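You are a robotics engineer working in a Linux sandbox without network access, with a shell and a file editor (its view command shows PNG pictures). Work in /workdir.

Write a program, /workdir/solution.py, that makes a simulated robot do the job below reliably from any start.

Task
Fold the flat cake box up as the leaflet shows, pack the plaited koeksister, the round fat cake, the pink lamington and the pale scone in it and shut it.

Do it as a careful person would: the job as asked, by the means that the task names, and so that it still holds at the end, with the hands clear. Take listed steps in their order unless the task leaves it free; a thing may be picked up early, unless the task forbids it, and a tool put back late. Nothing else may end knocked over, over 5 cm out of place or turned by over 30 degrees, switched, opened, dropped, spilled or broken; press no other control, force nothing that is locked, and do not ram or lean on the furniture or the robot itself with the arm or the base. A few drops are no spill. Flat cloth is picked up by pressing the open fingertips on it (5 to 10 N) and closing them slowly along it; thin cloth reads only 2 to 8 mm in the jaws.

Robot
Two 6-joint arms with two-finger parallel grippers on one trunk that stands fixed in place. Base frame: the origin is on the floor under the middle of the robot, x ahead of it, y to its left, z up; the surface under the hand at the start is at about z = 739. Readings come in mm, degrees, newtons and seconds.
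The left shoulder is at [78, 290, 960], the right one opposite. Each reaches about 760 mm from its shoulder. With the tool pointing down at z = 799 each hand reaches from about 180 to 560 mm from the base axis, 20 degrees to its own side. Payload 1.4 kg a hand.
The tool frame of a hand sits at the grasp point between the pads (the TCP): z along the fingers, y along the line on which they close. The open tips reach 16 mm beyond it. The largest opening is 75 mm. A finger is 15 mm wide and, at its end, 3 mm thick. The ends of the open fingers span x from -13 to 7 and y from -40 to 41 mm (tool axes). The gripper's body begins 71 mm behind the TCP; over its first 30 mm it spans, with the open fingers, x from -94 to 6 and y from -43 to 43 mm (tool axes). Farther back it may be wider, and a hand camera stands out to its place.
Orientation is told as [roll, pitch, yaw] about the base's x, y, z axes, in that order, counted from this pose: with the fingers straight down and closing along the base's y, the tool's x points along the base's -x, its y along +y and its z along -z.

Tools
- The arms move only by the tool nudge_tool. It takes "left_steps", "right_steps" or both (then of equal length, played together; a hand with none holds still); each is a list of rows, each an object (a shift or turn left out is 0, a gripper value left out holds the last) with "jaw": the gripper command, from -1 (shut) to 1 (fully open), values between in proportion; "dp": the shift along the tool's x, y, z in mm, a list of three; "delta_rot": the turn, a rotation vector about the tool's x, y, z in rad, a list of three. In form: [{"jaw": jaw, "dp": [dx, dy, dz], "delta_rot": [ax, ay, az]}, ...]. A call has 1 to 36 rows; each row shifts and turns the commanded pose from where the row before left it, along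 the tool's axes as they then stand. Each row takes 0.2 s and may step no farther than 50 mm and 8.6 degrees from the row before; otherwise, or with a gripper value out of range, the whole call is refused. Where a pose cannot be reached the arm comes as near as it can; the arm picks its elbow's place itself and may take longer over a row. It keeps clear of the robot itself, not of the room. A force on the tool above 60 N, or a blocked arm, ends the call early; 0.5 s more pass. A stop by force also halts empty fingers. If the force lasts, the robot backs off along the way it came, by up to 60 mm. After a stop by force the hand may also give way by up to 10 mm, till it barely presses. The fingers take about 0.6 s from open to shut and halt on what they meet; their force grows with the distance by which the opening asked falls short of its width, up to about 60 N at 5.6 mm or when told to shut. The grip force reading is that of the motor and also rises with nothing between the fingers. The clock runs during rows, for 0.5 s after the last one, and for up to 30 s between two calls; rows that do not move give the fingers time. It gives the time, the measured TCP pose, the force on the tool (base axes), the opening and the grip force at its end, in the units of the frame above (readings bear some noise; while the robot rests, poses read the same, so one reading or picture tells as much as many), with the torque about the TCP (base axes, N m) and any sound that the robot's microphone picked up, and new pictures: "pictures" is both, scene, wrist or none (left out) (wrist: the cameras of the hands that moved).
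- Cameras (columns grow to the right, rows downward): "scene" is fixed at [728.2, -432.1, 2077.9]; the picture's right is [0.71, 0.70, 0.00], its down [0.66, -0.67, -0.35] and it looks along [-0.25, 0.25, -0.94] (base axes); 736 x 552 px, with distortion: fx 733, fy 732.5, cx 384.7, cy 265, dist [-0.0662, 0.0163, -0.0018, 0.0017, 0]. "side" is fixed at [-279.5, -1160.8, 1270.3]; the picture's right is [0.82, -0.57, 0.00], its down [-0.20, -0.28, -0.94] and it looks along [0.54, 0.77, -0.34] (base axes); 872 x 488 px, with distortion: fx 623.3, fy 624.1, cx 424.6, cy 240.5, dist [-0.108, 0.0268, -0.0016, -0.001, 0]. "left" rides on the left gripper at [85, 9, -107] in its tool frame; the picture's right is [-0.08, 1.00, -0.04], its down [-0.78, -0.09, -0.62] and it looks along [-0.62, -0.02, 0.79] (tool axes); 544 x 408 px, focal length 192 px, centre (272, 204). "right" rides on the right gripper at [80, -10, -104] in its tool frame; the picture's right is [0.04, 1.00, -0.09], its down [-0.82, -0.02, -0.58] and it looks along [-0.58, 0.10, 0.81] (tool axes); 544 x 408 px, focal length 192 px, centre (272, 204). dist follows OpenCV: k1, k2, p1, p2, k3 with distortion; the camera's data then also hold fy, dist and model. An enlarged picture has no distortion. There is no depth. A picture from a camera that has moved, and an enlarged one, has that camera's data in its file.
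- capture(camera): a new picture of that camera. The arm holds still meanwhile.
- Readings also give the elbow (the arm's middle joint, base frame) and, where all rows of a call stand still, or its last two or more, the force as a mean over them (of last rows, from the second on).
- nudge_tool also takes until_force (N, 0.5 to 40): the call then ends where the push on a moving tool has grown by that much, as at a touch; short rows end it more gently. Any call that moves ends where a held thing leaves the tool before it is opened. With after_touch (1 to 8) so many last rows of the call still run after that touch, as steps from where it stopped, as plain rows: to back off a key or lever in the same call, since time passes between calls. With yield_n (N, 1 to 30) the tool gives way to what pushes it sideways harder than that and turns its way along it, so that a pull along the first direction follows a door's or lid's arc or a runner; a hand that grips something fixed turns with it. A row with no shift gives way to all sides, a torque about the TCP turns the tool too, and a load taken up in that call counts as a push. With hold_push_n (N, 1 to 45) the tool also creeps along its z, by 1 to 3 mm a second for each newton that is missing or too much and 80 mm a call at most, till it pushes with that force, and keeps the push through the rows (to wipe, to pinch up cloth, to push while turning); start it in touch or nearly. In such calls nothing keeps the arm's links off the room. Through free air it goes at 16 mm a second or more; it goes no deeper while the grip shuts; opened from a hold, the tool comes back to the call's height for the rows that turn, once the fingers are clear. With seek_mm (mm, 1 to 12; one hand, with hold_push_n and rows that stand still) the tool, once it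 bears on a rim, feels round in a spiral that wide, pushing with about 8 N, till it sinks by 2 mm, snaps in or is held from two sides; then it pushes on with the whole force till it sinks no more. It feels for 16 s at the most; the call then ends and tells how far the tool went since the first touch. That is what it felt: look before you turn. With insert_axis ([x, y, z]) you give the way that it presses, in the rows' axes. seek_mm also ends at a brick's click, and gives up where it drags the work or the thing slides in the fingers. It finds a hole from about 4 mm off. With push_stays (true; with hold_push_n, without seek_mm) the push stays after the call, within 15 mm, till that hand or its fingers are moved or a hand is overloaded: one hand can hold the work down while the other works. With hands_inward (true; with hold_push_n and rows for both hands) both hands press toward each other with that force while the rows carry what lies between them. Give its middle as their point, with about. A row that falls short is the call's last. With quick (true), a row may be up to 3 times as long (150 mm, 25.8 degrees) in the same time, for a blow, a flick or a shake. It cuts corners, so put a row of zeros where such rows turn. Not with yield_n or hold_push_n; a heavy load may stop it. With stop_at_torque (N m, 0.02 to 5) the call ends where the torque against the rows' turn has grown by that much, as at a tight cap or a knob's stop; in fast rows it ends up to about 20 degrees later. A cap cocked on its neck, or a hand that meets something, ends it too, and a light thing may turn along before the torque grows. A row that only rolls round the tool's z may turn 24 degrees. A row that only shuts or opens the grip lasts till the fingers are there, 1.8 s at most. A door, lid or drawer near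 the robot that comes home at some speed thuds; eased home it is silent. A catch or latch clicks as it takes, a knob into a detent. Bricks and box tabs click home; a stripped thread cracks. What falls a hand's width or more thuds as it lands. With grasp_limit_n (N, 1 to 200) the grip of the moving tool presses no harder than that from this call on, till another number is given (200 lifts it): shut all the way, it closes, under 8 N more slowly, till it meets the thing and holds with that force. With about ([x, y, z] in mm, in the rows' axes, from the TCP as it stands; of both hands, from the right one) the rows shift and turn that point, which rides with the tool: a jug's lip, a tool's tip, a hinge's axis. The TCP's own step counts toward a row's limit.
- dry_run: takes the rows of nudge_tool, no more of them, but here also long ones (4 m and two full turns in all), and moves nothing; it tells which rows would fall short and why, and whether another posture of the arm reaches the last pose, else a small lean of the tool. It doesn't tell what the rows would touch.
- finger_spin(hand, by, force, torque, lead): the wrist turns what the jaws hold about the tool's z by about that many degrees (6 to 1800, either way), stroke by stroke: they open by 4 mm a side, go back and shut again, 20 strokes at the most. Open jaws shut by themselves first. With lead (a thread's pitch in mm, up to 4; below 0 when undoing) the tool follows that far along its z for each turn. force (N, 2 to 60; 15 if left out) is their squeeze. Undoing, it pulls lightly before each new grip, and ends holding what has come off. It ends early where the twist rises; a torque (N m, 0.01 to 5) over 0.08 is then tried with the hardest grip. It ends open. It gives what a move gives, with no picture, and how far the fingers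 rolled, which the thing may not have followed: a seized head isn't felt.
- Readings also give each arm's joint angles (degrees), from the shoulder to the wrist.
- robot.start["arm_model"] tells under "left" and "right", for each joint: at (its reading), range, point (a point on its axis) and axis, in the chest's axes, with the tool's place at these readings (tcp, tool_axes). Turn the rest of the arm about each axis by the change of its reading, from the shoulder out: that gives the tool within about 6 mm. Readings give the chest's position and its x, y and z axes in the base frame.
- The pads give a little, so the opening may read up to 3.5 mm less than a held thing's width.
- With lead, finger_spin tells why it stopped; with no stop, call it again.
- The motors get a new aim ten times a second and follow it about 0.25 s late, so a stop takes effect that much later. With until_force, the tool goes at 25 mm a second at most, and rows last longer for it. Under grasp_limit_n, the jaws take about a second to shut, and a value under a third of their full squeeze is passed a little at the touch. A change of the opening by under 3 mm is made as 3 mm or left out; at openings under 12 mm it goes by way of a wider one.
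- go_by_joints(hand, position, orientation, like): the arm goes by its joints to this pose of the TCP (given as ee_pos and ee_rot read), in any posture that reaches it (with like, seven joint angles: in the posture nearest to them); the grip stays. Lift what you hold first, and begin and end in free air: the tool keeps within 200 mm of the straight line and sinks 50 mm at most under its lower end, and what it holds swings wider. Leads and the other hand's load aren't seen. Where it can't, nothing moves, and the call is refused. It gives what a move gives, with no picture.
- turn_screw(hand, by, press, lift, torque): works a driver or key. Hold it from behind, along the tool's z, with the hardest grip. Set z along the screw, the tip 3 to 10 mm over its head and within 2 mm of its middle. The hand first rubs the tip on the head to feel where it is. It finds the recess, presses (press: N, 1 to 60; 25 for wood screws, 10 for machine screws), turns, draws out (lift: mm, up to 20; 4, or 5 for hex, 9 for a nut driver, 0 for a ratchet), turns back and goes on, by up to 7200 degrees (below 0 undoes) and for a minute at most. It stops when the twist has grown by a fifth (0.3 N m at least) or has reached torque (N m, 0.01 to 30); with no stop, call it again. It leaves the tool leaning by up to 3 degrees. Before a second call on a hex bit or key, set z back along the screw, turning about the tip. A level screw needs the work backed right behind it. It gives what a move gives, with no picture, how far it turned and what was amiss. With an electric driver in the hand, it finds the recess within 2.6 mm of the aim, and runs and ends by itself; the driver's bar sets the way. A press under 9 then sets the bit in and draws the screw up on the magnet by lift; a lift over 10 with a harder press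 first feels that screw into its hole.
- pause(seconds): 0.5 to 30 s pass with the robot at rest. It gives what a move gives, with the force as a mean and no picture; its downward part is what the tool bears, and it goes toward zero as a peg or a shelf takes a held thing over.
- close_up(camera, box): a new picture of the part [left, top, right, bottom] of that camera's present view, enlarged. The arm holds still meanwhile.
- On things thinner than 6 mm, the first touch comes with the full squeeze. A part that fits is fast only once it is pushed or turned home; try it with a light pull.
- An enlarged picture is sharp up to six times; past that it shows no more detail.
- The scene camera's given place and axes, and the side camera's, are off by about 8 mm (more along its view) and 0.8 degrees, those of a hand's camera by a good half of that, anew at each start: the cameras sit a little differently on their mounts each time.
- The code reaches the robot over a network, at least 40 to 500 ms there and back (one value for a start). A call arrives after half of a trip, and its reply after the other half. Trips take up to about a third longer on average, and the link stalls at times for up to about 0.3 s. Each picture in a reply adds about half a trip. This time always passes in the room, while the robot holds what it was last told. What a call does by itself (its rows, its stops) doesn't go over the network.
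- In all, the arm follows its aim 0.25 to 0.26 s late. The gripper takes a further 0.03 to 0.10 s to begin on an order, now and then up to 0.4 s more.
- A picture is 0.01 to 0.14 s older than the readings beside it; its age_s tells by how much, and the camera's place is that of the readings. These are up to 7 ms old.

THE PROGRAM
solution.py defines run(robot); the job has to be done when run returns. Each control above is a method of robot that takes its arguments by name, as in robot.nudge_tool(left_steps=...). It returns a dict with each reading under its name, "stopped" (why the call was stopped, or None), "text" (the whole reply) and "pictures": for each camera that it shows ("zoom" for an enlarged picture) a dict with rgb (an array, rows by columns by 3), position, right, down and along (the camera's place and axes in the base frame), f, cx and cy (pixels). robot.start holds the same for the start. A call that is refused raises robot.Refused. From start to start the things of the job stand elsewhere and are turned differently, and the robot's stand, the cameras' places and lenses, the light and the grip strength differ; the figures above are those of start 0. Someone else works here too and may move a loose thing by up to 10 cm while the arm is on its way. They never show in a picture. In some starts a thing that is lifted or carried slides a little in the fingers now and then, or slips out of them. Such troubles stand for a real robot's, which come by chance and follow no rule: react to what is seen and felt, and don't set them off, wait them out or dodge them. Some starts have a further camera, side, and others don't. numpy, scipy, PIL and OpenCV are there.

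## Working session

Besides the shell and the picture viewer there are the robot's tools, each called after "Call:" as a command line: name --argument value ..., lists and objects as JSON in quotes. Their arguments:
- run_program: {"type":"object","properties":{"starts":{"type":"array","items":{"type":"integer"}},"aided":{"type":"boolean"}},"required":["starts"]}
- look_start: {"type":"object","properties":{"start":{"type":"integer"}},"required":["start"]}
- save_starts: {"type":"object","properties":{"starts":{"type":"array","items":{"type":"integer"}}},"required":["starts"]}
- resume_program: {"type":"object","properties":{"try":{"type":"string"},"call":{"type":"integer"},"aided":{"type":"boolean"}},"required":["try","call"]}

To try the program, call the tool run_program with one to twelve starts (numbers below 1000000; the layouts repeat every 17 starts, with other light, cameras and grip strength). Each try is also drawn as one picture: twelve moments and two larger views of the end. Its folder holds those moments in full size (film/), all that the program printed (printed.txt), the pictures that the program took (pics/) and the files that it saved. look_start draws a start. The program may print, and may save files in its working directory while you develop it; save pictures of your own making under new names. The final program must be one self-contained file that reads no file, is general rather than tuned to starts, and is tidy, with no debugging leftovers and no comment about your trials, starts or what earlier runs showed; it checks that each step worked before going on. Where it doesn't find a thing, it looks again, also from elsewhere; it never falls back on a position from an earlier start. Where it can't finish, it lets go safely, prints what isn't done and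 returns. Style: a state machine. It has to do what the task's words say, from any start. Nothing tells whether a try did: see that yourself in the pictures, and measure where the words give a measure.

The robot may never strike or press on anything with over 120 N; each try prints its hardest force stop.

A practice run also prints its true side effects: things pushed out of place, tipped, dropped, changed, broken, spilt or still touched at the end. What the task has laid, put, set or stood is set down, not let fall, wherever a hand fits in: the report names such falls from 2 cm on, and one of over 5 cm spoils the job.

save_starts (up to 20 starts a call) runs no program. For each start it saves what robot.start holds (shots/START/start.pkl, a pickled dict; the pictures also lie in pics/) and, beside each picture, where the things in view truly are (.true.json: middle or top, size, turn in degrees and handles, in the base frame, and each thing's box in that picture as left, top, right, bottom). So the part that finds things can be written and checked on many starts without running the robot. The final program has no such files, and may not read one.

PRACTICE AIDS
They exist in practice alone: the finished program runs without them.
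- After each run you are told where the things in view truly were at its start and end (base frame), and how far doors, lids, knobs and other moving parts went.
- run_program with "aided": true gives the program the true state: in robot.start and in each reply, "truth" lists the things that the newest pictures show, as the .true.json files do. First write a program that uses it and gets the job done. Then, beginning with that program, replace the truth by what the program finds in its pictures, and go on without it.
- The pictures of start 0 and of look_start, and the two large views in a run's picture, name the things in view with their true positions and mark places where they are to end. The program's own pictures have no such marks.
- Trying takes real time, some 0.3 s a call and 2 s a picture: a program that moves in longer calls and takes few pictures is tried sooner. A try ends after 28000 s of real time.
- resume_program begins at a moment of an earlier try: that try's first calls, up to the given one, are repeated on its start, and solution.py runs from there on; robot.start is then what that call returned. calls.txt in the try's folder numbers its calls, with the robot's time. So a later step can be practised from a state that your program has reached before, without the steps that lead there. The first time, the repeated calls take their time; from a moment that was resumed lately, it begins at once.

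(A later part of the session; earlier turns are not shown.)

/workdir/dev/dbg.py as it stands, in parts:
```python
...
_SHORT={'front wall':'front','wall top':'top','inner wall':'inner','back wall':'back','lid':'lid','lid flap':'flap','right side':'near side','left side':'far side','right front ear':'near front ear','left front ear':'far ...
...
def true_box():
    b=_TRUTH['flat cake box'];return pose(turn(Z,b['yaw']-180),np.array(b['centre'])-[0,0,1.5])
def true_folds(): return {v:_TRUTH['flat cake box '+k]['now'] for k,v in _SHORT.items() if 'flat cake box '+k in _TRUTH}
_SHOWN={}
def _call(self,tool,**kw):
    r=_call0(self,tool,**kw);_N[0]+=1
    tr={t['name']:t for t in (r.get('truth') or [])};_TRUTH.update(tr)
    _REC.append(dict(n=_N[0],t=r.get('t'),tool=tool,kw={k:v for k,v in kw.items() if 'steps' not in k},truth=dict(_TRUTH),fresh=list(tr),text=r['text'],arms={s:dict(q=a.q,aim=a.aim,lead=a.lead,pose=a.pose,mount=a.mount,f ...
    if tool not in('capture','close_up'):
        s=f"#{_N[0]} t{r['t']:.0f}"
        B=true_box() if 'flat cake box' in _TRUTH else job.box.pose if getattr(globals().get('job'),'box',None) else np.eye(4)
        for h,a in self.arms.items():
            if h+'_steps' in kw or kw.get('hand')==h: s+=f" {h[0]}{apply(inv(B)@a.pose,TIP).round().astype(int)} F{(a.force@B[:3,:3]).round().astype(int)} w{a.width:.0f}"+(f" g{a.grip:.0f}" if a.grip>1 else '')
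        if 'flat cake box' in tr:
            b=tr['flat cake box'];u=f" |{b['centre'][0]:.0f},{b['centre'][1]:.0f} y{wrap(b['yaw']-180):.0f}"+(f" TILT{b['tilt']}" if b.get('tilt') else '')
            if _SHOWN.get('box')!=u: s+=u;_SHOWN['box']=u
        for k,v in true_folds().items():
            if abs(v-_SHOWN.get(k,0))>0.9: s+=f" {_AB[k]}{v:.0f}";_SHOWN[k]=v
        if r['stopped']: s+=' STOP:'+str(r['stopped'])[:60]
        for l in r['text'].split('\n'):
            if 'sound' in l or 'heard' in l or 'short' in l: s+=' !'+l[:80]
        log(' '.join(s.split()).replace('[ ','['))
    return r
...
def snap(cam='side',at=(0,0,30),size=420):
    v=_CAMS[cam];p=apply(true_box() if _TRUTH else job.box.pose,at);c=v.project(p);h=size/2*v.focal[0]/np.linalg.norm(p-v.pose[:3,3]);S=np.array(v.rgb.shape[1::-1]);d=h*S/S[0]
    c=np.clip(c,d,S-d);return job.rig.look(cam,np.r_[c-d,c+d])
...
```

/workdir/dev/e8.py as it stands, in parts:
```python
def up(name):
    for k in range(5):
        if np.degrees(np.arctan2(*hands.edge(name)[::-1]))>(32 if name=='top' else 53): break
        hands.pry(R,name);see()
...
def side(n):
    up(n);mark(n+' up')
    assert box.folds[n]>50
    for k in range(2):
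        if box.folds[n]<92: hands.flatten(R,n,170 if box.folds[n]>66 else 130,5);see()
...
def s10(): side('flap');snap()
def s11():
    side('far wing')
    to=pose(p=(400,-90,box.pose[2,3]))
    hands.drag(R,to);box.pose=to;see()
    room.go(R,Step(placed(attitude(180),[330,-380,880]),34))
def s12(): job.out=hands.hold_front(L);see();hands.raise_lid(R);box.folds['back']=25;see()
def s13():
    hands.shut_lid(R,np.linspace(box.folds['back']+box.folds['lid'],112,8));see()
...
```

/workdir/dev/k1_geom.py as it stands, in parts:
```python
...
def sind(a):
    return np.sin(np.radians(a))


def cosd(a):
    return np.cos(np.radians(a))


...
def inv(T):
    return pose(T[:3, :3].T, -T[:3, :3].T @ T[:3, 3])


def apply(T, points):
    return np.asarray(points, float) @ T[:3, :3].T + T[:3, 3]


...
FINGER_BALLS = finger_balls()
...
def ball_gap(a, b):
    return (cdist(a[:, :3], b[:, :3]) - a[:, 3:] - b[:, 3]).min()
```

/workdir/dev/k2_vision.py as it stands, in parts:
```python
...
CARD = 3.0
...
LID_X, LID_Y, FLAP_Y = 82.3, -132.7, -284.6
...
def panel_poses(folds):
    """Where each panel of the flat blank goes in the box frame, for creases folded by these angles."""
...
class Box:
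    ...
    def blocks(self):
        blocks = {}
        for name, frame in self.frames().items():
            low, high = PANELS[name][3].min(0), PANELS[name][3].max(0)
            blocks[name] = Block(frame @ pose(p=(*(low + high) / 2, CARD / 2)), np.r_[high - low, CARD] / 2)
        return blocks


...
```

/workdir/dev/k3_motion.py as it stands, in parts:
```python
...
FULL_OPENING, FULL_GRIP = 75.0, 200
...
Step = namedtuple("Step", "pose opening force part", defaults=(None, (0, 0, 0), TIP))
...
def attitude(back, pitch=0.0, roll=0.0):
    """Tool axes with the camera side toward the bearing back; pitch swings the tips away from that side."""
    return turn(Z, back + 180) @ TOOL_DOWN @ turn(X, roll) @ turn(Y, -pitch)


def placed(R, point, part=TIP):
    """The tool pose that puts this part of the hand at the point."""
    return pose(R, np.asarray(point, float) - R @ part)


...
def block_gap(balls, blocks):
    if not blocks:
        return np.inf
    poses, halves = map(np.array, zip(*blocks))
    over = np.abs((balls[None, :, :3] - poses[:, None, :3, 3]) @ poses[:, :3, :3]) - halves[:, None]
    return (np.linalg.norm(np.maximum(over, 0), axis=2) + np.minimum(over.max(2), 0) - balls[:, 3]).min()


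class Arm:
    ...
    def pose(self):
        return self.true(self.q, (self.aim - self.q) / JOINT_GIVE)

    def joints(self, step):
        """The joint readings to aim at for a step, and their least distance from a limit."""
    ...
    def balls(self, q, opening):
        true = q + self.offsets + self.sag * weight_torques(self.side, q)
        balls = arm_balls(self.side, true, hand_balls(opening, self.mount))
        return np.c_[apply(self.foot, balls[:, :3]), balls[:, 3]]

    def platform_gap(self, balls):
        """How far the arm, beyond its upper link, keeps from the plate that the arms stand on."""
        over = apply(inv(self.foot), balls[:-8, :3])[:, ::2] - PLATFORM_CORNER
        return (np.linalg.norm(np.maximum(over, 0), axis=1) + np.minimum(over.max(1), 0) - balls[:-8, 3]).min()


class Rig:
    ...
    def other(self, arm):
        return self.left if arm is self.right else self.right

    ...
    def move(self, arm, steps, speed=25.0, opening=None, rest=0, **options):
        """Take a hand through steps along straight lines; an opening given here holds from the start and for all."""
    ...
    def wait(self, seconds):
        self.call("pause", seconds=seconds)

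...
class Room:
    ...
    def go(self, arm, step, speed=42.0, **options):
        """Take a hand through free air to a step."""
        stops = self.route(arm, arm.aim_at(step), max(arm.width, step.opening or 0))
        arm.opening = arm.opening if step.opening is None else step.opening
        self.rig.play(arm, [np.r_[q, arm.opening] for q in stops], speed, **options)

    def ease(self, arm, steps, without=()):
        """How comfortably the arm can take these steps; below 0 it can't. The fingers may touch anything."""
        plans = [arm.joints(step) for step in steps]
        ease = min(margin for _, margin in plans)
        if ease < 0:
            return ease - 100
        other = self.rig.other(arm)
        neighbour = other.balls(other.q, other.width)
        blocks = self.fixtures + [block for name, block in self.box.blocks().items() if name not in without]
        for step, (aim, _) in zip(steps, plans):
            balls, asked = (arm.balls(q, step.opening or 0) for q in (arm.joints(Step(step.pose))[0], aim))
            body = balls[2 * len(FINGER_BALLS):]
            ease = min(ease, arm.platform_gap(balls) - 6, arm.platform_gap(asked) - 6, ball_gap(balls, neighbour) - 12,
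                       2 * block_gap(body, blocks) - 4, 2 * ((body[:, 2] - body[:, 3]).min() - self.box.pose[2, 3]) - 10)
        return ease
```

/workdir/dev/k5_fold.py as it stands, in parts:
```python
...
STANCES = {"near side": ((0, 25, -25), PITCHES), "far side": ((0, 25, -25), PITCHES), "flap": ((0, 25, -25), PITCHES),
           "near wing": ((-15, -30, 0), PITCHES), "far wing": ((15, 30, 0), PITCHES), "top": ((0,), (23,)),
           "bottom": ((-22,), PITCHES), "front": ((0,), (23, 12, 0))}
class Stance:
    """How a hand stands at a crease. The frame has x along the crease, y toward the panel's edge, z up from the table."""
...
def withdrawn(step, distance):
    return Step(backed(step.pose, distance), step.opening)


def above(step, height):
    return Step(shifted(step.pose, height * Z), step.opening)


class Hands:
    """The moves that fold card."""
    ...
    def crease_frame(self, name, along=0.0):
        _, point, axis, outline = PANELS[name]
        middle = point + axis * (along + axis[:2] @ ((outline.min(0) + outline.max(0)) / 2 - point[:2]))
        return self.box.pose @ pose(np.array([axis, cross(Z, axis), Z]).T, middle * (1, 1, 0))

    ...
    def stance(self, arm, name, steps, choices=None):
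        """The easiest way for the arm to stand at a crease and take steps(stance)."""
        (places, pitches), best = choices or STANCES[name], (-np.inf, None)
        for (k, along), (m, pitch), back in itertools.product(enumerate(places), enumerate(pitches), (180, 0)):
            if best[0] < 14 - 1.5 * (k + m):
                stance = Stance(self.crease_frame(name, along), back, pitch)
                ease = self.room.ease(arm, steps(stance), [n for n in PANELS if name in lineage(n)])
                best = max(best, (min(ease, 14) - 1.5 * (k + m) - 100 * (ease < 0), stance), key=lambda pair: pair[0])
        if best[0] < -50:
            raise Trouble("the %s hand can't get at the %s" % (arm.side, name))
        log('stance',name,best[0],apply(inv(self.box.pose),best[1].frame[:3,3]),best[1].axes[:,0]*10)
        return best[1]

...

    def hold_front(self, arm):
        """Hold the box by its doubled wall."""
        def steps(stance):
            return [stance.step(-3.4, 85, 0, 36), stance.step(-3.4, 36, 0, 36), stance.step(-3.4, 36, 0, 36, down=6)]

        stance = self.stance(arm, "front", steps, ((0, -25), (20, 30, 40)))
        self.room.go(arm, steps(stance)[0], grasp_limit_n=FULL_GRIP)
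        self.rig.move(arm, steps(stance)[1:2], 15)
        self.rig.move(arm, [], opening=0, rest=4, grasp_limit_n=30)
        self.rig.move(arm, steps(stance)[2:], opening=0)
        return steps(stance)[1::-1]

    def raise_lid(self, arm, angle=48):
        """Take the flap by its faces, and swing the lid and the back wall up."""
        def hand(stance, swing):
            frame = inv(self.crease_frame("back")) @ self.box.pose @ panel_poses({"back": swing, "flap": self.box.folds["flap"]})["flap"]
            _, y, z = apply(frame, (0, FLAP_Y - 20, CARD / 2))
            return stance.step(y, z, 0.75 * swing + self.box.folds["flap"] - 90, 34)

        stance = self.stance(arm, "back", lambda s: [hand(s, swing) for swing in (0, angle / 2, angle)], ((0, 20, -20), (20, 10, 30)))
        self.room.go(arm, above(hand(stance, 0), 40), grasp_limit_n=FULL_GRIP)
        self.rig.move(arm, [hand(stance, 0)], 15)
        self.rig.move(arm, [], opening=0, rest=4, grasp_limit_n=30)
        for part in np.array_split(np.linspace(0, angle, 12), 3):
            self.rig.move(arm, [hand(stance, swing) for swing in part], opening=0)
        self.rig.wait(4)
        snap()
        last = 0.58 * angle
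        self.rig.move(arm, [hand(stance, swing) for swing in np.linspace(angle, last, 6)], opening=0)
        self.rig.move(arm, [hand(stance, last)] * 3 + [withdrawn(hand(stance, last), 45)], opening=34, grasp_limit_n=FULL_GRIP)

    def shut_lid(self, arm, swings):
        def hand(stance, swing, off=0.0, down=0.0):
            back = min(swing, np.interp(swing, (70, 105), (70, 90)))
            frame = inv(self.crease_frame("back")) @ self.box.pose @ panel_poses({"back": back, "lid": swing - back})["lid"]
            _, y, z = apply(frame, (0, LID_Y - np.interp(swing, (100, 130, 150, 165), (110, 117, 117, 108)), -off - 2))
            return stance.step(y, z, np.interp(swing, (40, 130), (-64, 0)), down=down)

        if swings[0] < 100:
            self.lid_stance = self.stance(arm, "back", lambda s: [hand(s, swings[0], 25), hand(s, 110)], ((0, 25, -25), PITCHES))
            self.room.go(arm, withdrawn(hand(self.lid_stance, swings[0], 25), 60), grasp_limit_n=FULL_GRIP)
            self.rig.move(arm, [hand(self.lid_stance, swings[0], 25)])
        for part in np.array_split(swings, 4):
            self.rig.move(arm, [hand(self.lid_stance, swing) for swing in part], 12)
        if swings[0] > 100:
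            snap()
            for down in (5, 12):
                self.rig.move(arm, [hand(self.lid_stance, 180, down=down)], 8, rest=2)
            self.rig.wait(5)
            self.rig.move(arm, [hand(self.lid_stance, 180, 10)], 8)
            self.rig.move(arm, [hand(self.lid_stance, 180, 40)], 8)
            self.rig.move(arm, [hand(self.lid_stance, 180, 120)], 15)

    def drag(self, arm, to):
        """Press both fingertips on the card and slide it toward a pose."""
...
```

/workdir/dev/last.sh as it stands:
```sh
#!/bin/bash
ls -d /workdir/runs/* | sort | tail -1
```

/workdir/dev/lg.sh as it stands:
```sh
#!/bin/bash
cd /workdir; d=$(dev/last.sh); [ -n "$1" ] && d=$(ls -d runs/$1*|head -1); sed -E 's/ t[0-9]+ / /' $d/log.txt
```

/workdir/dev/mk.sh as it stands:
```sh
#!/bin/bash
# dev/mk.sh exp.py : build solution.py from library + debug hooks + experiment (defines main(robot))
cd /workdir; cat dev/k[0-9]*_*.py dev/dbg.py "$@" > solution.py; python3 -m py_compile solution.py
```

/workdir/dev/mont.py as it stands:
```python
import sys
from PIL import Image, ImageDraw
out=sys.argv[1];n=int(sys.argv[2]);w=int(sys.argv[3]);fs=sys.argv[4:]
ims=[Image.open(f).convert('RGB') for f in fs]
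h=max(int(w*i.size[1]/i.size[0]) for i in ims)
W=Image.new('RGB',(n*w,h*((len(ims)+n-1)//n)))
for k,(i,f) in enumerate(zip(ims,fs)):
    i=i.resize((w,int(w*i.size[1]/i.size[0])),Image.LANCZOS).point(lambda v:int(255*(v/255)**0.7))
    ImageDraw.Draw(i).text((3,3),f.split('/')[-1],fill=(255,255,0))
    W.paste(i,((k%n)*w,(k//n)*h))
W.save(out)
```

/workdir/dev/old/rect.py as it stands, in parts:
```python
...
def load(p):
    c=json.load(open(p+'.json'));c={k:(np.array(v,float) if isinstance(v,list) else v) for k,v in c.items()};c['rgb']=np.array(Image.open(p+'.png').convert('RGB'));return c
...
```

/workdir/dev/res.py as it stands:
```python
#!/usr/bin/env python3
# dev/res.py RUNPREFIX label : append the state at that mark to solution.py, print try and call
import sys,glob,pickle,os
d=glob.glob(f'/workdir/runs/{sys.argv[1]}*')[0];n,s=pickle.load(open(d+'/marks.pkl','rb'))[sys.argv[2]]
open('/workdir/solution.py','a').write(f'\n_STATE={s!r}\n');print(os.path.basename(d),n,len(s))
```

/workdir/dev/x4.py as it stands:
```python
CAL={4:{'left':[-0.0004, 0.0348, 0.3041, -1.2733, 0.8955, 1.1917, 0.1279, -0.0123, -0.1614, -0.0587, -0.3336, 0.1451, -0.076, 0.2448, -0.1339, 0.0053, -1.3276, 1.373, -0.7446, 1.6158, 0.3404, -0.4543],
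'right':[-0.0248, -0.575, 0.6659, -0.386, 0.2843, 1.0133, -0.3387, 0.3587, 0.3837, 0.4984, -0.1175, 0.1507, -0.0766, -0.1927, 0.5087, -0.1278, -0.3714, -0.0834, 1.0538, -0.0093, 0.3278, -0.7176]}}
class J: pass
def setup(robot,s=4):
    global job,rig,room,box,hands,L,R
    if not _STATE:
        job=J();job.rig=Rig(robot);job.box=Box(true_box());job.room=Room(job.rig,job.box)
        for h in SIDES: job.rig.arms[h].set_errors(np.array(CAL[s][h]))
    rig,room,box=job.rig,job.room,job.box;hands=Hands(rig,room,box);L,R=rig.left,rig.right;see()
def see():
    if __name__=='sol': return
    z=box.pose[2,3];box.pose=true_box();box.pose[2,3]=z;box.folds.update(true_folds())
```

View /workdir/pics/m.png

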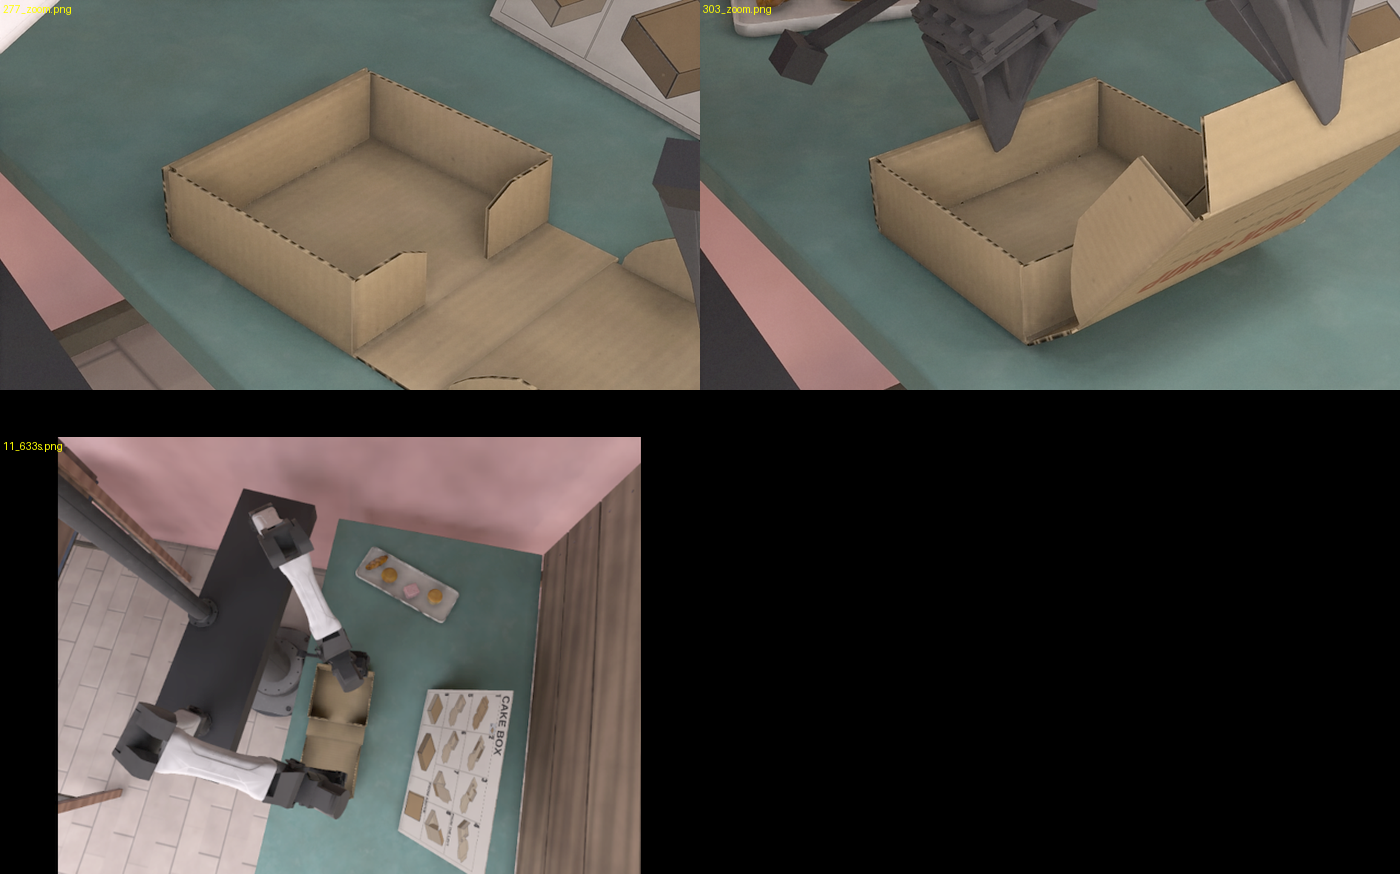

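```bash
cd /workdir && python3 - <<'E'
s=open('dev/k5_fold.py').read()
i=s.index('    def raise_lid');j=s.index('    def shut_lid')
s=s[:i]+'''    def raise_lid(self, arm, angle=85):
        """Take a wing lightly by its faces, and swing the lid and the back wall up."""
        def hand(stance, swing):
            frame = inv(self.crease_frame("back")) @ self.box.pose @ panel_poses({"back": swing})["lid"]
            _, y, z = apply(frame, (0, FLAP_Y + 52, 29))
            roll = 0.4 * swing
            return stance.step(y + 11 * sind(roll), z - 11 * cosd(roll), roll, 34)

        stance = self.stance(arm, "back", lambda s: [hand(s, swing) for swing in (0, angle / 2, angle)], ((80, -80), (0,), (90, 270)))
        self.room.go(arm, above(hand(stance, 0), 40), grasp_limit_n=FULL_GRIP)
        self.rig.move(arm, [hand(stance, 0)], 15)
        self.rig.move(arm, [], opening=0, rest=4, grasp_limit_n=5)
        for part in np.array_split(np.linspace(0, angle, 12), 3):
            self.rig.move(arm, [hand(stance, swing) for swing in part], opening=0)
        self.rig.wait(4)
        snap()
        last = 0.52 * angle
        self.rig.move(arm, [hand(stance, swing) for swing in np.linspace(angle, last, 6)], opening=0)
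        self.rig.move(arm, [hand(stance, last)] * 3 + [withdrawn(hand(stance, last), 55)], opening=34, grasp_limit_n=FULL_GRIP)

'''+s[j:]
s=s.replace('''        (places, pitches), best = choices or STANCES[name], (-np.inf, None)
        for (k, along), (m, pitch), back in itertools.product(enumerate(places), enumerate(pitches), (180, 0)):''','''        (places, pitches, backs), best = (*(choices or STANCES[name]), (180, 0))[:3], (-np.inf, None)
        for (k, along), (m, pitch), back in itertools.product(enumerate(places), enumerate(pitches), backs):''')
open('dev/k5_fold.py','w').write(s)
s=open('dev/k3_motion.py').read()
s=s.replace('''        for step, (aim, _) in zip(steps, plans):''','''        raised = [block for block in blocks if block.pose[2, 3] > self.box.pose[2, 3] + 2 * CARD]
        for step, (aim, _) in zip(steps, plans):''')
s=s.replace('''            body = balls[2 * len(FINGER_BALLS):]
''','''            fingers, body = np.split(balls, [2 * len(FINGER_BALLS)])
            ease = min(ease, max(0.5, 8 + block_gap(fingers, raised)))
''')
open('dev/k3_motion.py','w').write(s)
s=open('dev/e8.py').read()
i=s.index('def s11');j=s.index('def s13')
s=s[:i]+'''def s11():
    to=pose(p=(400,-110,box.pose[2,3]))
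    hands.drag(R,to);box.pose=to;see()
    side('far wing')
    room.go(R,Step(placed(attitude(180),[330,-380,880]),34))
def s12(): job.out=hands.hold_front(L);see();hands.raise_lid(R);box.folds['back']=45;see()
'''+s[j:]
open('dev/e8.py','w').write(s)
s=open('dev/dbg.py').read()
s=s.replace("def true_folds(): return {v:_TRUTH['flat cake box '+k]['now'] for k,v in _SHORT.items() if 'flat cake box '+k in _TRUTH}",
"""def true_folds():
    f={v:_TRUTH['flat cake box '+k]['now'] for k,v in _SHORT.items() if 'flat cake box '+k in _TRUTH}
    if 'lid' in f and _TRUTH['flat cake box lid'].get('n',0)>_TRUTH.get('flat cake box back wall',{}).get('n',-1):
        p=apply(inv(true_box()),_TRUTH['flat cake box lid']['centre']);a=f['lid']
        f['back']=round(np.degrees(np.arctan2(p[2]-1.5,-81.5-p[1])-np.arctan2(76*sind(a),51.2+76*cosd(a))),1)
    return f""")
s=s.replace("tr={t['name']:t for t in (r.get('truth') or [])}","tr={t['name']:dict(t,n=_N[0]) for t in (r.get('truth') or [])}")
open('dev/dbg.py','w').write(s)
E
dev/mk.sh dev/x4.py dev/e8.py; python3 dev/res.py 037 s10; python3 dev/fake.py; grep -v '^#' /tmp/fake/log.txt
```

```text
037_start4 221 6628
e, arm.aim_at(step))[0]
                                                              ~~~~~~~~~~^^^^^^
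  File "/workdir/solution.py", line 545, in aim_at
    raise Trouble("the %s arm can't reach %s" % (self.side, step.pose[:3, 3].round()))
sol.Trouble: the right arm can't reach [ 265. -332.  756.]

== far wing up 225 cpu 0.6
stance far wing 14.0 [  82.3 -222.6    0. ] [10. -0.  0.]
Traceback (most recent call last):
  File "/workdir/solution.py", line 1072, in run
    main(robot)
    ~~~~^^^^^^^
  File "/workdir/solution.py", line 1125, in main
    for k in range(getattr(job,'k',0),14): globals()[f's{k}']();job.k=k+1;mark(f's{k}')
                                           ~~~~~~~~~~~~~~~~~~^^
  File "/workdir/solution.py", line 1116, in s11
    side('far wing')
    ~~~~^^^^^^^^^^^^
  File "/workdir/solution.py", line 1101, in side
    if box.folds[n]<92: hands.flatten(R,n,170 if box.folds[n]>66 else 130,5);see()
                        ~~~~~~~~~~~~~^^^^^^^^^^^^^^^^^^^^^^^^^^^^^^^^^^^^^^^
  File "/workdir/solution.py", line 869, in flatten
    self.rig.move(arm, [hand(stance, width, top - 3, 12) for width in np.linspace(arm.width, FULL_OPENING, 4)[1:]]
    ~~~~~~~~~~~~~^^^^^^^^^^^^^^^^^^^^^^^^^^^^^^^^^^^^^^^^^^^^^^^^^^^^^^^^^^^^^^^^^^^^^^^^^^^^^^^^^^^^^^^^^^^^^^^^^
  File "/workdir/solution.py", line 610, in move
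    a, b = forward(arm.side, stops[-1])[0], forward(arm.side, arm.aim_at(step))[0]
                                                              ~~~~~~~~~~^^^^^^
  File "/workdir/solution.py", line 545, in aim_at
    raise Trouble("the %s arm can't reach %s" % (self.side, step.pose[:3, 3].round()))
sol.Trouble: the right arm can't reach [ 265. -332.  756.]

== end 231 cpu 0.8
```

Call:
resume_program --try "037_start4" --call 221 --aided true

```text
start 4: the program ran to its end; ended at 613 s after 16 calls; force stops 0; side effects: cake box front is still touched; cake box inner is still touched; picture: runs/039_start4/film.png
truly, at the start (base frame, mm): flat cake box middle [428.0, -132.0, 735.0], turned -179.0 degrees; plaited koeksister middle [394.0, 350.0, 748.0], turned -134.0 degrees; flat cake box inside top [428.0, -134.0, 737.0], turned -179.0 degrees; round fat cake middle [446.0, 316.0, 752.0], turned 173.0 degrees; pink lamington middle [529.0, 281.0, 751.0], turned 37.0 degrees; pale scone middle [607.0, 281.0, 752.0], turned 91.0 degrees; flat cake box right front ear middle [314.0, -28.0, 735.0], turned to -0.0 degrees (shut 90.0, open 0.0); flat cake box right side middle [316.0, -135.0, 735.0], turned to 0.0 degrees (shut 90.0, open 0.0); flat cake box front wall middle [425.0, -25.0, 735.0], turned to -0.0 degrees (shut 90.0, open 0.0); flat cake box wall top middle [425.0, 4.0, 735.0], turned to -0.0 degrees (shut 90.0, open 0.0); flat cake box inner wall middle [424.0, 32.0, 735.0], turned to -0.0 degrees (shut 90.0, open 0.0); flat cake box right back ear middle [319.0, -242.0, 735.0], turned to 0.0 degrees (shut 90.0, open 0.0); flat cake box back wall middle [431.0, -239.0, 735.0], turned to -0.0 degrees (shut 90.0, open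 0.0); flat cake box left front ear middle [537.0, -22.0, 735.0], turned to -0.0 degrees (shut 90.0, open 0.0); flat cake box left side middle [540.0, -129.0, 735.0], turned to 0.0 degrees (shut 90.0, open 0.0); enamel cake tray middle [509.0, 306.0, 740.0], turned -106.0 degrees
truly, at the end (base frame, mm): flat cake box middle [406.0, -129.0, 735.0], turned -173.0 degrees; plaited koeksister middle [394.0, 350.0, 748.0], turned -134.0 degrees; flat cake box inside top [406.0, -130.0, 737.0], turned -173.0 degrees; round fat cake middle [446.0, 316.0, 752.0], turned 173.0 degrees; pink lamington middle [529.0, 281.0, 751.0], turned 37.0 degrees; pale scone middle [607.0, 281.0, 752.0], turned 91.0 degrees; flat cake box wall top middle [396.0, -51.0, 787.0], turned to 86.6 degrees (shut 90.0, open 0.0); flat cake box inner wall middle [397.0, -54.0, 762.0], turned to 93.9 degrees (shut 90.0, open 0.0); flat cake box front wall middle [396.0, -48.0, 761.0], turned to 89.7 degrees (shut 90.0, open 0.0); flat cake box right side middle [321.0, -139.0, 761.0], turned to 91.1 degrees (shut 90.0, open 0.0); flat cake box left side middle [492.0, -118.0, 761.0], turned to 89.6 degrees (shut 90.0, open 0.0); flat cake box right lid wing middle [352.0, -350.0, 755.0], turned to 94.2 degrees (shut 90.0, open 0.0); flat cake box right back ear middle [359.0, -213.0, 760.0], turned to 90.6 degrees (shut 90.0, open 0.0); flat cake box left back ear middle [473.0, -199.0, 761.0], turned to 91.0 degrees (shut 90.0, open 0.0); flat cake box lid flap middle [441.0, -409.0, 756.0], turned to 98.0 degrees (shut 90.0, open 0.0); flat cake box back wall middle [419.0, -235.0, 735.0], turned to -0.0 degrees (shut 90.0, open 0.0)
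truly, parts that move: flat cake box right front ear turns from 90 (shut) to 0 (open) degrees: -0 at the start, -0 to -0 on the way, -0 at the end; flat cake box right side turns from 90 (shut) to 0 (open) degrees: 0 at the start, 0 to 91.1 on the way, 91.1 at the end; flat cake box front wall turns from 90 (shut) to 0 (open) degrees: -0 at the start, -0 to 89.7 on the way, 89.7 at the end; flat cake box wall top turns from 90 (shut) to 0 (open) degrees: -0 at the start, -0 to 86.9 on the way, 86.6 at the end; flat cake box inner wall turns from 90 (shut) to 0 (open) degrees: -0 at the start, -0 to 93.9 on the way, 93.9 at the end; flat cake box right back ear turns from 90 (shut) to 0 (open) degrees: 0 at the start, 0 to 90.6 on the way, 90.6 at the end; flat cake box back wall turns from 90 (shut) to 0 (open) degrees: -0 at the start, -0 to -0 on the way, -0 at the end; flat cake box left front ear turns from 90 (shut) to 0 (open) degrees: -0 at the start, -0 to -0 on the way, -0 at the end
  stance = self.stance(arm, "back", lambda s: [hand(s, swing) for swing in (0, angle / 2, angle)], ((80, -80), (0,), (90, 270)))
  File "solution.py", line 785, in stance
    raise Trouble("the %s hand can't get at the %s" % (arm.side, name))
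<run_path>.Trouble: the right hand can't get at the back
```

```bash
cd /workdir && dev/lg.sh | cut -c1-150 | head -70; python3 dev/mont.py pics/m.png 2 700 $(ls $(dev/last.sh)/pics/*zoom.png | tail -n +2) $(dev/last.sh)/film/11*
```

```text
#222 r[-20 -1 26] F[0 0 3] w75 |407,-211 y12 F89 T87 I92 Fl98 nS91 fS90 nFE90 fFE90 nBE91 fBE91 nW94 fW83
#223 r[-22 -1 2] F[-2 0 9] w75
#224 r[-22 16 2] F[-2 -3 7] w75 |405,-129 y7
#225 r[-21 13 25] F[0 0 0] w75
== far wing up 225 cpu 0.4
stance far wing 14.0 [  82.3 -222.6    0. ] [10. -0.  0.]
#226 r[74 -225 66] F[-4 0 2] w75
#227 r[73 -226 13] F[-1 1 24] w74
#228 r[58 -227 17] F[3 3 26] w52 fW104
#229 r[49 -226 11] F[1 2 29] w31 |406,-129 y7 fW136
#230 r[42 -226 6] F[2 4 30] w13 fW166
#231 t597
#232 r[74 -227 66] F[-1 -1 -1] w75 fW98
#233 r[-103 -242 144] F[3 -1 -1] w34
== s11 233 cpu 0.6
stance front 14.0 [ 0.  81.5  0. ] [-9.4  0.  -3.4]
#234 l[5 78 87] F[5 -8 1] w36
#235 l[5 78 36] F[3 -5 0] w36
#236 l[5 79 32] F[1 -1 0] w9 g36 I94
#237 l[5 79 33] F[0 -1 7] w9 g36
Traceback (most recent call last):
  File "solution.py", line 1072, in run
    main(robot)
    ~~~~^^^^^^^
  File "solution.py", line 1125, in main
    for k in range(getattr(job,'k',0),14): globals()[f's{k}']();job.k=k+1;mark(f's{k}')
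                                           ~~~~~~~~~~~~~~~~~~^^
  File "solution.py", line 1118, in s12
    def s12(): job.out=hands.hold_front(L);see();hands.raise_lid(R);box.folds['back']=45;see()
                                                 ~~~~~~~~~~~~~~~^^^
  File "solution.py", line 966, in raise_lid
    stance = self.stance(arm, "back", lambda s: [hand(s, swing) for swing in (0, angle / 2, angle)], ((80, -80), (0,), (90, 270)))
  File "solution.py", line 785, in stance
    raise Trouble("the %s hand can't get at the %s" % (arm.side, name))
<run_path>.Trouble: the right hand can't get at the back

== end 237 cpu 0.7
```

View /workdir/pics/m.png

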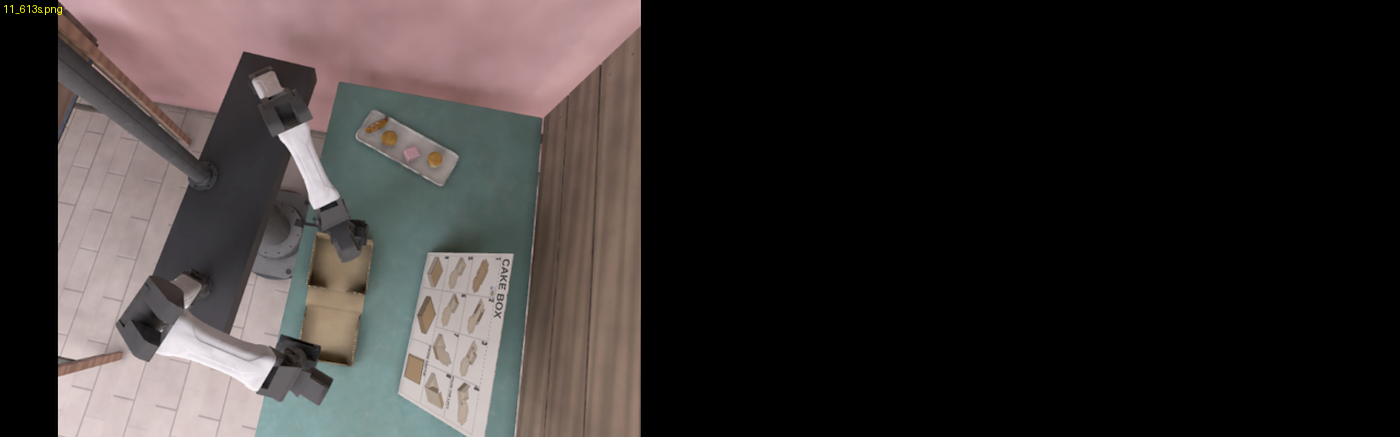

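```bash
cd /workdir && cat >> dev/off.py <<'E'
def loadstate(run,label):
    """job at a mark of a run (classes from the current library)"""
    import io,base64,zlib
    d=glob.glob(f'/workdir/runs/{run}*')[0];n,s=pickle.load(open(d+'/marks.pkl','rb'))[label]
    class J: pass
    class U(pickle.Unpickler):
        def persistent_load(s,p): return None if p[0] in('robot','reply') else globals().get(p[1],J) if p[0]=='class' else np.zeros(p[1],np.float32)
    return U(io.BytesIO(zlib.decompress(base64.b64decode(s)))).load()[0]
def log(*a): pass
def why(room,arm,step,without=()):
    aim,m=arm.joints(step);o=room.rig.other(arm);nb=o.balls(o.q,o.width);b=arm.balls(aim,step.opening or 0);body=b[2*len(FINGER_BALLS):]
    bl=room.fixtures+[k for n,k in room.box.blocks().items() if n not in without]
    return f"q{aim.round().astype(int)} m{m:.0f} plat{arm.platform_gap(b):.0f} oth{ball_gap(b,nb):.0f} blk{block_gap(body,bl):.0f} tab{(body[:,2]-body[:,3]).min()-room.box.pose[2,3]:.0f}"
E
cat > /tmp/a.py <<'E'
exec(open('/workdir/dev/off.py').read())
j=loadstate('039','end');H=Hands(j.rig,j.room,j.box);R=j.rig.right
for al in (80,-80):
  for back in (90,270):
    st=Stance(H.crease_frame('back',al),back,0)
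    for sw,roll in ((0,0),(42,17),(85,34),(85,15),(70,10)):
        frame = inv(H.crease_frame("back")) @ j.box.pose @ panel_poses({"back": sw})["lid"]
        _, y, z = apply(frame, (0, FLAP_Y + 52, 29))
        print(al,back,sw,roll,why(j.room,R,st.step(y + 11 * sind(roll), z - 11 * cosd(roll), roll, 34)))
E
python3 /tmp/a.py
```

```text
80 90 0 0 q[  -5   25  128   27   -1 -105] m13 plat134 oth161 blk60 tab103
80 90 42 17 q[ 16  14 123  47  16 -84] m34 plat130 oth40 blk116 tab169
80 90 85 34 q[ 41  29 102  70  27 -54] m18 plat115 oth-33 blk114 tab167
80 90 85 15 q[ 34  17 109  61  13 -65] m27 plat127 oth-31 blk151 tab184
80 90 70 10 q[ 25  12 115  57   9 -75] m31 plat134 oth25 blk159 tab184
80 270 0 0 q[-21  30 120  31   0  59] m55 plat145 oth174 blk60 tab103
80 270 42 17 q[ -1   9 121  48  16  78] m40 plat147 oth96 blk141 tab184
80 270 85 34 q[ 29  16 108  71  31 113] m5 plat133 oth2 blk133 tab184
80 270 85 15 q[ 19   9 114  61  14  99] m19 plat144 oth34 blk175 tab184
80 270 70 10 q[  8   7 117  57   9  88] m30 plat149 oth62 blk175 tab184
-80 90 0 0 q[  -1   52   79   50   -1 -101] m17 plat292 oth144 blk60 tab103
-80 90 42 17 q[ 13  45  73  64  16 -87] m24 plat286 oth59 blk116 tab169
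-80 90 85 34 q[ 30  62  44  88  30 -66] m-2 plat266 oth-9 blk113 tab165
-80 90 85 15 q[ 25  51  56  79  14 -74] m9 plat280 oth-17 blk151 tab184
-80 90 70 10 q[ 19  45  64  73   9 -81] m15 plat287 oth-5 blk159 tab184
-80 270 0 0 q[-12  56  70  54  -1  68] m34 plat290 oth144 blk60 tab103
-80 270 42 17 q[ 2 43 71 65 16 81] m23 plat301 oth43 blk142 tab184
-80 270 85 34 q[ 22  50  54  86  32 104] m2 plat284 oth6 blk133 tab184
-80 270 85 15 q[15 44 63 76 14 95] m12 plat296 oth-3 blk175 tab184
-80 270 70 10 q[ 8 42 66 72  9 87] m16 plat302 oth1 blk175 tab184
```

```bash
cd /workdir && python3 - <<'E'
s=open('dev/k5_fold.py').read()
i=s.index('    def hold_front');j=s.index('    def raise_lid')
s=s[:i]+'''    def hold_front(self, arm):
        """Hold the box on the table by the front end of its near side wall."""
        def steps(stance):
            return [stance.step(0, 85, 0, 30), stance.step(0, 37, 0, 30), stance.step(0, 37, 0, 30, down=6)]

        stance = self.stance(arm, "near side", steps, ((42,), (40, 30, 48), (0,)))
        self.room.go(arm, steps(stance)[0], grasp_limit_n=FULL_GRIP)
        self.rig.move(arm, steps(stance)[1:2], 15)
        self.rig.move(arm, [], opening=0, rest=4, grasp_limit_n=30)
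        self.rig.move(arm, steps(stance)[2:], opening=0)
        return steps(stance)[1::-1]

'''+s[j:]
s=s.replace("roll = 0.4 * swing","roll = 0.25 * swing").replace("((80, -80), (0,), (90, 270))","((80, -80), (0,), (90,))")
open('dev/k5_fold.py','w').write(s)
E
dev/mk.sh dev/x4.py dev/e8.py; python3 dev/res.py 039 s11; python3 dev/fake.py; grep -v '^#' /tmp/fake/log.txt
```

```text
039_start4 233 6672
arm, arm.aim_at(step), max(arm.width, step.opening or 0))
                            ~~~~~~~~~~^^^^^^
  File "/workdir/solution.py", line 545, in aim_at
    raise Trouble("the %s arm can't reach %s" % (self.side, step.pose[:3, 3].round()))
sol.Trouble: the right arm can't reach [ 420. -409.  865.]

stance near side 14.0 [-86.5  42.    0. ] [ 7.7 -0.  -6.4]
stance back 4.6 [ 80.  -81.5   0. ] [ 0. 10.  0.]
== s12 247 cpu 0.6
stance back 9.5 [  0.  -81.5   0. ] [ 9.4 -0.  -3.4]
Traceback (most recent call last):
  File "/workdir/solution.py", line 1072, in run
    main(robot)
    ~~~~^^^^^^^
  File "/workdir/solution.py", line 1125, in main
    for k in range(getattr(job,'k',0),14): globals()[f's{k}']();job.k=k+1;mark(f's{k}')
                                           ~~~~~~~~~~~~~~~~~~^^
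  File "/workdir/solution.py", line 1120, in s13
    hands.shut_lid(R,np.linspace(box.folds['back']+box.folds['lid'],112,8));see()
    ~~~~~~~~~~~~~~^^^^^^^^^^^^^^^^^^^^^^^^^^^^^^^^^^^^^^^^^^^^^^^^^^^^^^^^^
  File "/workdir/solution.py", line 987, in shut_lid
    self.room.go(arm, withdrawn(hand(self.lid_stance, swings[0], 25), 60), grasp_limit_n=FULL_GRIP)
    ~~~~~~~~~~~~^^^^^^^^^^^^^^^^^^^^^^^^^^^^^^^^^^^^^^^^^^^^^^^^^^^^^^^^^^^^^^^^^^^^^^^^^^^^^^^^^^^
  File "/workdir/solution.py", line 692, in go
    stops = self.route(arm, arm.aim_at(step), max(arm.width, step.opening or 0))
                            ~~~~~~~~~~^^^^^^
  File "/workdir/solution.py", line 545, in aim_at
    raise Trouble("the %s arm can't reach %s" % (self.side, step.pose[:3, 3].round()))
sol.Trouble: the right arm can't reach [ 420. -409.  865.]

== end 247 cpu 0.6
```

```bash
cd /workdir && python3 - <<'E'
s=open('dev/k5_fold.py').read()
s=s.replace('''            self.room.go(arm, withdrawn(hand(self.lid_stance, swings[0], 25), 60), grasp_limit_n=FULL_GRIP)
            self.rig.move(arm, [hand(self.lid_stance, swings[0], 25)])
''','''            self.room.go(arm, hand(self.lid_stance, swings[0], 25), grasp_limit_n=FULL_GRIP)
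''').replace("(40, 130), (-64, 0)","(40, 130), (-56, 0)")
open('dev/k5_fold.py','w').write(s)
E
dev/mk.sh dev/x4.py dev/e8.py; python3 dev/res.py 039 s11; python3 dev/fake.py; grep -v '^#' /tmp/fake/log.txt
```

```text
039_start4 233 6672
stance near side 14.0 [-86.5  42.    0. ] [ 7.7 -0.  -6.4]
stance back 4.6 [ 80.  -81.5   0. ] [ 0. 10.  0.]
== s12 247 cpu 0.6
stance back 9.5 [  0.  -81.5   0. ] [ 9.4 -0.  -3.4]
== s13 265 cpu 1.0
== end 265 cpu 1.0
```

Call:
resume_program --try "039_start4" --call 233 --aided true

```text
start 4: the program ran to its end; ended at 676 s after 32 calls; force stops 0; side effects: none; picture: runs/040_start4/film.png
truly, at the start (base frame, mm): flat cake box middle [428.0, -132.0, 735.0], turned -179.0 degrees; plaited koeksister middle [394.0, 350.0, 748.0], turned -134.0 degrees; flat cake box inside top [428.0, -134.0, 737.0], turned -179.0 degrees; round fat cake middle [446.0, 316.0, 752.0], turned 173.0 degrees; pink lamington middle [529.0, 281.0, 751.0], turned 37.0 degrees; pale scone middle [607.0, 281.0, 752.0], turned 91.0 degrees; flat cake box right front ear middle [314.0, -28.0, 735.0], turned to -0.0 degrees (shut 90.0, open 0.0); flat cake box right side middle [316.0, -135.0, 735.0], turned to 0.0 degrees (shut 90.0, open 0.0); flat cake box front wall middle [425.0, -25.0, 735.0], turned to -0.0 degrees (shut 90.0, open 0.0); flat cake box wall top middle [425.0, 4.0, 735.0], turned to -0.0 degrees (shut 90.0, open 0.0); flat cake box inner wall middle [424.0, 32.0, 735.0], turned to -0.0 degrees (shut 90.0, open 0.0); flat cake box right back ear middle [319.0, -242.0, 735.0], turned to 0.0 degrees (shut 90.0, open 0.0); flat cake box back wall middle [431.0, -239.0, 735.0], turned to -0.0 degrees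 (shut 90.0, open 0.0); flat cake box left front ear middle [537.0, -22.0, 735.0], turned to -0.0 degrees (shut 90.0, open 0.0); flat cake box left side middle [540.0, -129.0, 735.0], turned to 0.0 degrees (shut 90.0, open 0.0); enamel cake tray middle [509.0, 306.0, 740.0], turned -106.0 degrees
truly, at the end (base frame, mm): flat cake box middle [409.0, -122.0, 735.0], turned -172.0 degrees; plaited koeksister middle [394.0, 350.0, 748.0], turned -134.0 degrees; flat cake box inside top [410.0, -124.0, 737.0], turned -172.0 degrees; round fat cake middle [446.0, 316.0, 752.0], turned 173.0 degrees; pink lamington middle [529.0, 281.0, 751.0], turned 37.0 degrees; pale scone middle [607.0, 281.0, 752.0], turned 91.0 degrees; flat cake box wall top middle [398.0, -44.0, 787.0], turned to 86.8 degrees (shut 90.0, open 0.0); flat cake box front wall middle [398.0, -41.0, 761.0], turned to 89.4 degrees (shut 90.0, open 0.0); flat cake box inner wall middle [399.0, -48.0, 762.0], turned to 92.4 degrees (shut 90.0, open 0.0); flat cake box right side middle [324.0, -135.0, 761.0], turned to 89.7 degrees (shut 90.0, open 0.0); flat cake box left front ear middle [455.0, -36.0, 761.0], turned to 89.6 degrees (shut 90.0, open 0.0); flat cake box left side middle [495.0, -110.0, 761.0], turned to 89.6 degrees (shut 90.0, open 0.0); flat cake box lid flap middle [433.0, -283.0, 910.0], turned to 98.9 degrees (shut 90.0, open 0.0); flat cake box left lid wing middle [511.0, -246.0, 845.0], turned to 89.1 degrees (shut 90.0, open 0.0); flat cake box right lid wing middle [349.0, -269.0, 845.0], turned to 94.2 degrees (shut 90.0, open 0.0); flat cake box lid middle [432.0, -274.0, 834.0], turned to 34.1 degrees (shut 90.0, open 0.0)
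truly, parts that move: flat cake box right front ear turns from 90 (shut) to 0 (open) degrees: -0 at the start, -0 to -0 on the way, -0 at the end; flat cake box right side turns from 90 (shut) to 0 (open) degrees: 0 at the start, 0 to 91.5 on the way, 89.7 at the end; flat cake box front wall turns from 90 (shut) to 0 (open) degrees: -0 at the start, -0 to 89.5 on the way, 89.4 at the end; flat cake box wall top turns from 90 (shut) to 0 (open) degrees: -0 at the start, -0 to 86.9 on the way, 86.8 at the end; flat cake box inner wall turns from 90 (shut) to 0 (open) degrees: -0 at the start, -0 to 92.4 on the way, 92.4 at the end; flat cake box right back ear turns from 90 (shut) to 0 (open) degrees: 0 at the start, 0 to 92.1 on the way, 92.1 at the end; flat cake box back wall turns from 90 (shut) to 0 (open) degrees: -0 at the start, -0 to 74.6 on the way, 33.4 at the end; flat cake box left front ear turns from 90 (shut) to 0 (open) degrees: -0 at the start, -0 to 89.6 on the way, 89.6 at the end
```

```bash
cd /workdir && dev/lg.sh | cut -c1-150 | head -70; python3 dev/mont.py pics/m.png 2 700 $(ls $(dev/last.sh)/pics/*zoom.png | tail -n 3) $(dev/last.sh)/film/11*
```

```text
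stance near side 14.0 [-86.5  42.    0. ] [ 7.7 -0.  -6.4]
#234 l[-88 41 86] F[-2 4 1] w30 |406,-129 y7 F89 T87 I92 Fl98 nS91 fS90 nFE90 fFE90 nBE91 fBE91 nW94 fW98
#235 l[-87 39 40] F[0 0 1] w30
#236 l[-87 38 37] F[-2 1 0] w2 g30 |405,-129 y7 TILT1
#237 l[-85 38 38] F[2 -2 8] w2 g29
stance back 4.9 [ 80.  -81.5   0. ] [ 0. 10.  0.]
#238 r[82 -236 53] F[-4 0 1] w34
#239 r[82 -238 14] F[0 1 3] w34
#240 r[81 -236 11] F[-2 1 1] w2 g20 |405,-130 y7 fW89
#241 r[74 -231 53] F[11 -4 -6] w2 g20 |411,-128 y8 TILT8 B15 L-6 fW83
#242 r[65 -195 115] F[-9 -5 -3] w3 g22 |415,-122 y11 TILT9 B44 L-9 fW81
#243 r[68 -130 150] F[13 -3 2] w3 g21 |416,-114 y13 TILT6 B75 L-11 fW83
#244 t632
#246 r[78 -183 112] F[4 1 0] w2 g21 |412,-122 y8 TILT2 B41 L5 fW89
#247 r[71 -173 162] F[-4 -1 -2] w34 B31 L-0
== s12 247 cpu 0.5
stance back 9.5 [  0.  -81.5   0. ] [ 9.4 -0.  -3.4]
#248 r[38 -275 64] F[4 -8 3] w0 g38 |411,-122 y8 B20 L-5 Fl115 nS90
#249 r[38 -250 117] F[7 -13 4] w0 g38 |410,-122 y8 B34 L-1
#250 r[35 -180 179] F[4 -9 9] w0 g38 |410,-121 y9 B43 L22
#251 r[35 -102 179] F[6 -2 3] w0 g38 |410,-122 y9 B27 L72 Fl104
#252 r[19 -46 166] F[0 1 2] w0 g37 |410,-122 y8 B35 L36 Fl101 nBE92 fBE92
#253 l[-76 133 109] F[2 -3 0] w36 |409,-122 y8 B33 L34 Fl99
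#254 r[9 -14 144] F[-7 -4 -1] w0 g38
#255 r[9 10 121] F[0 0 2] w0 g37
#256 r[9 18 86] F[1 -1 2] w0 g38
#257 r[9 24 54] F[1 -2 1] w0 g38
#259 r[-5 17 41] F[0 0 1] w0 g37
#260 r[-26 10 22] F[0 0 1] w0 g38
#261 t670
#262 r[9 23 64] F[0 0 -1] w0 g38
#263 r[9 24 95] F[3 1 -2] w0 g38
#264 r[10 24 174] F[-2 -1 -2] w0 g38
== s13 265 cpu 0.9
== end 265 cpu 0.9
```

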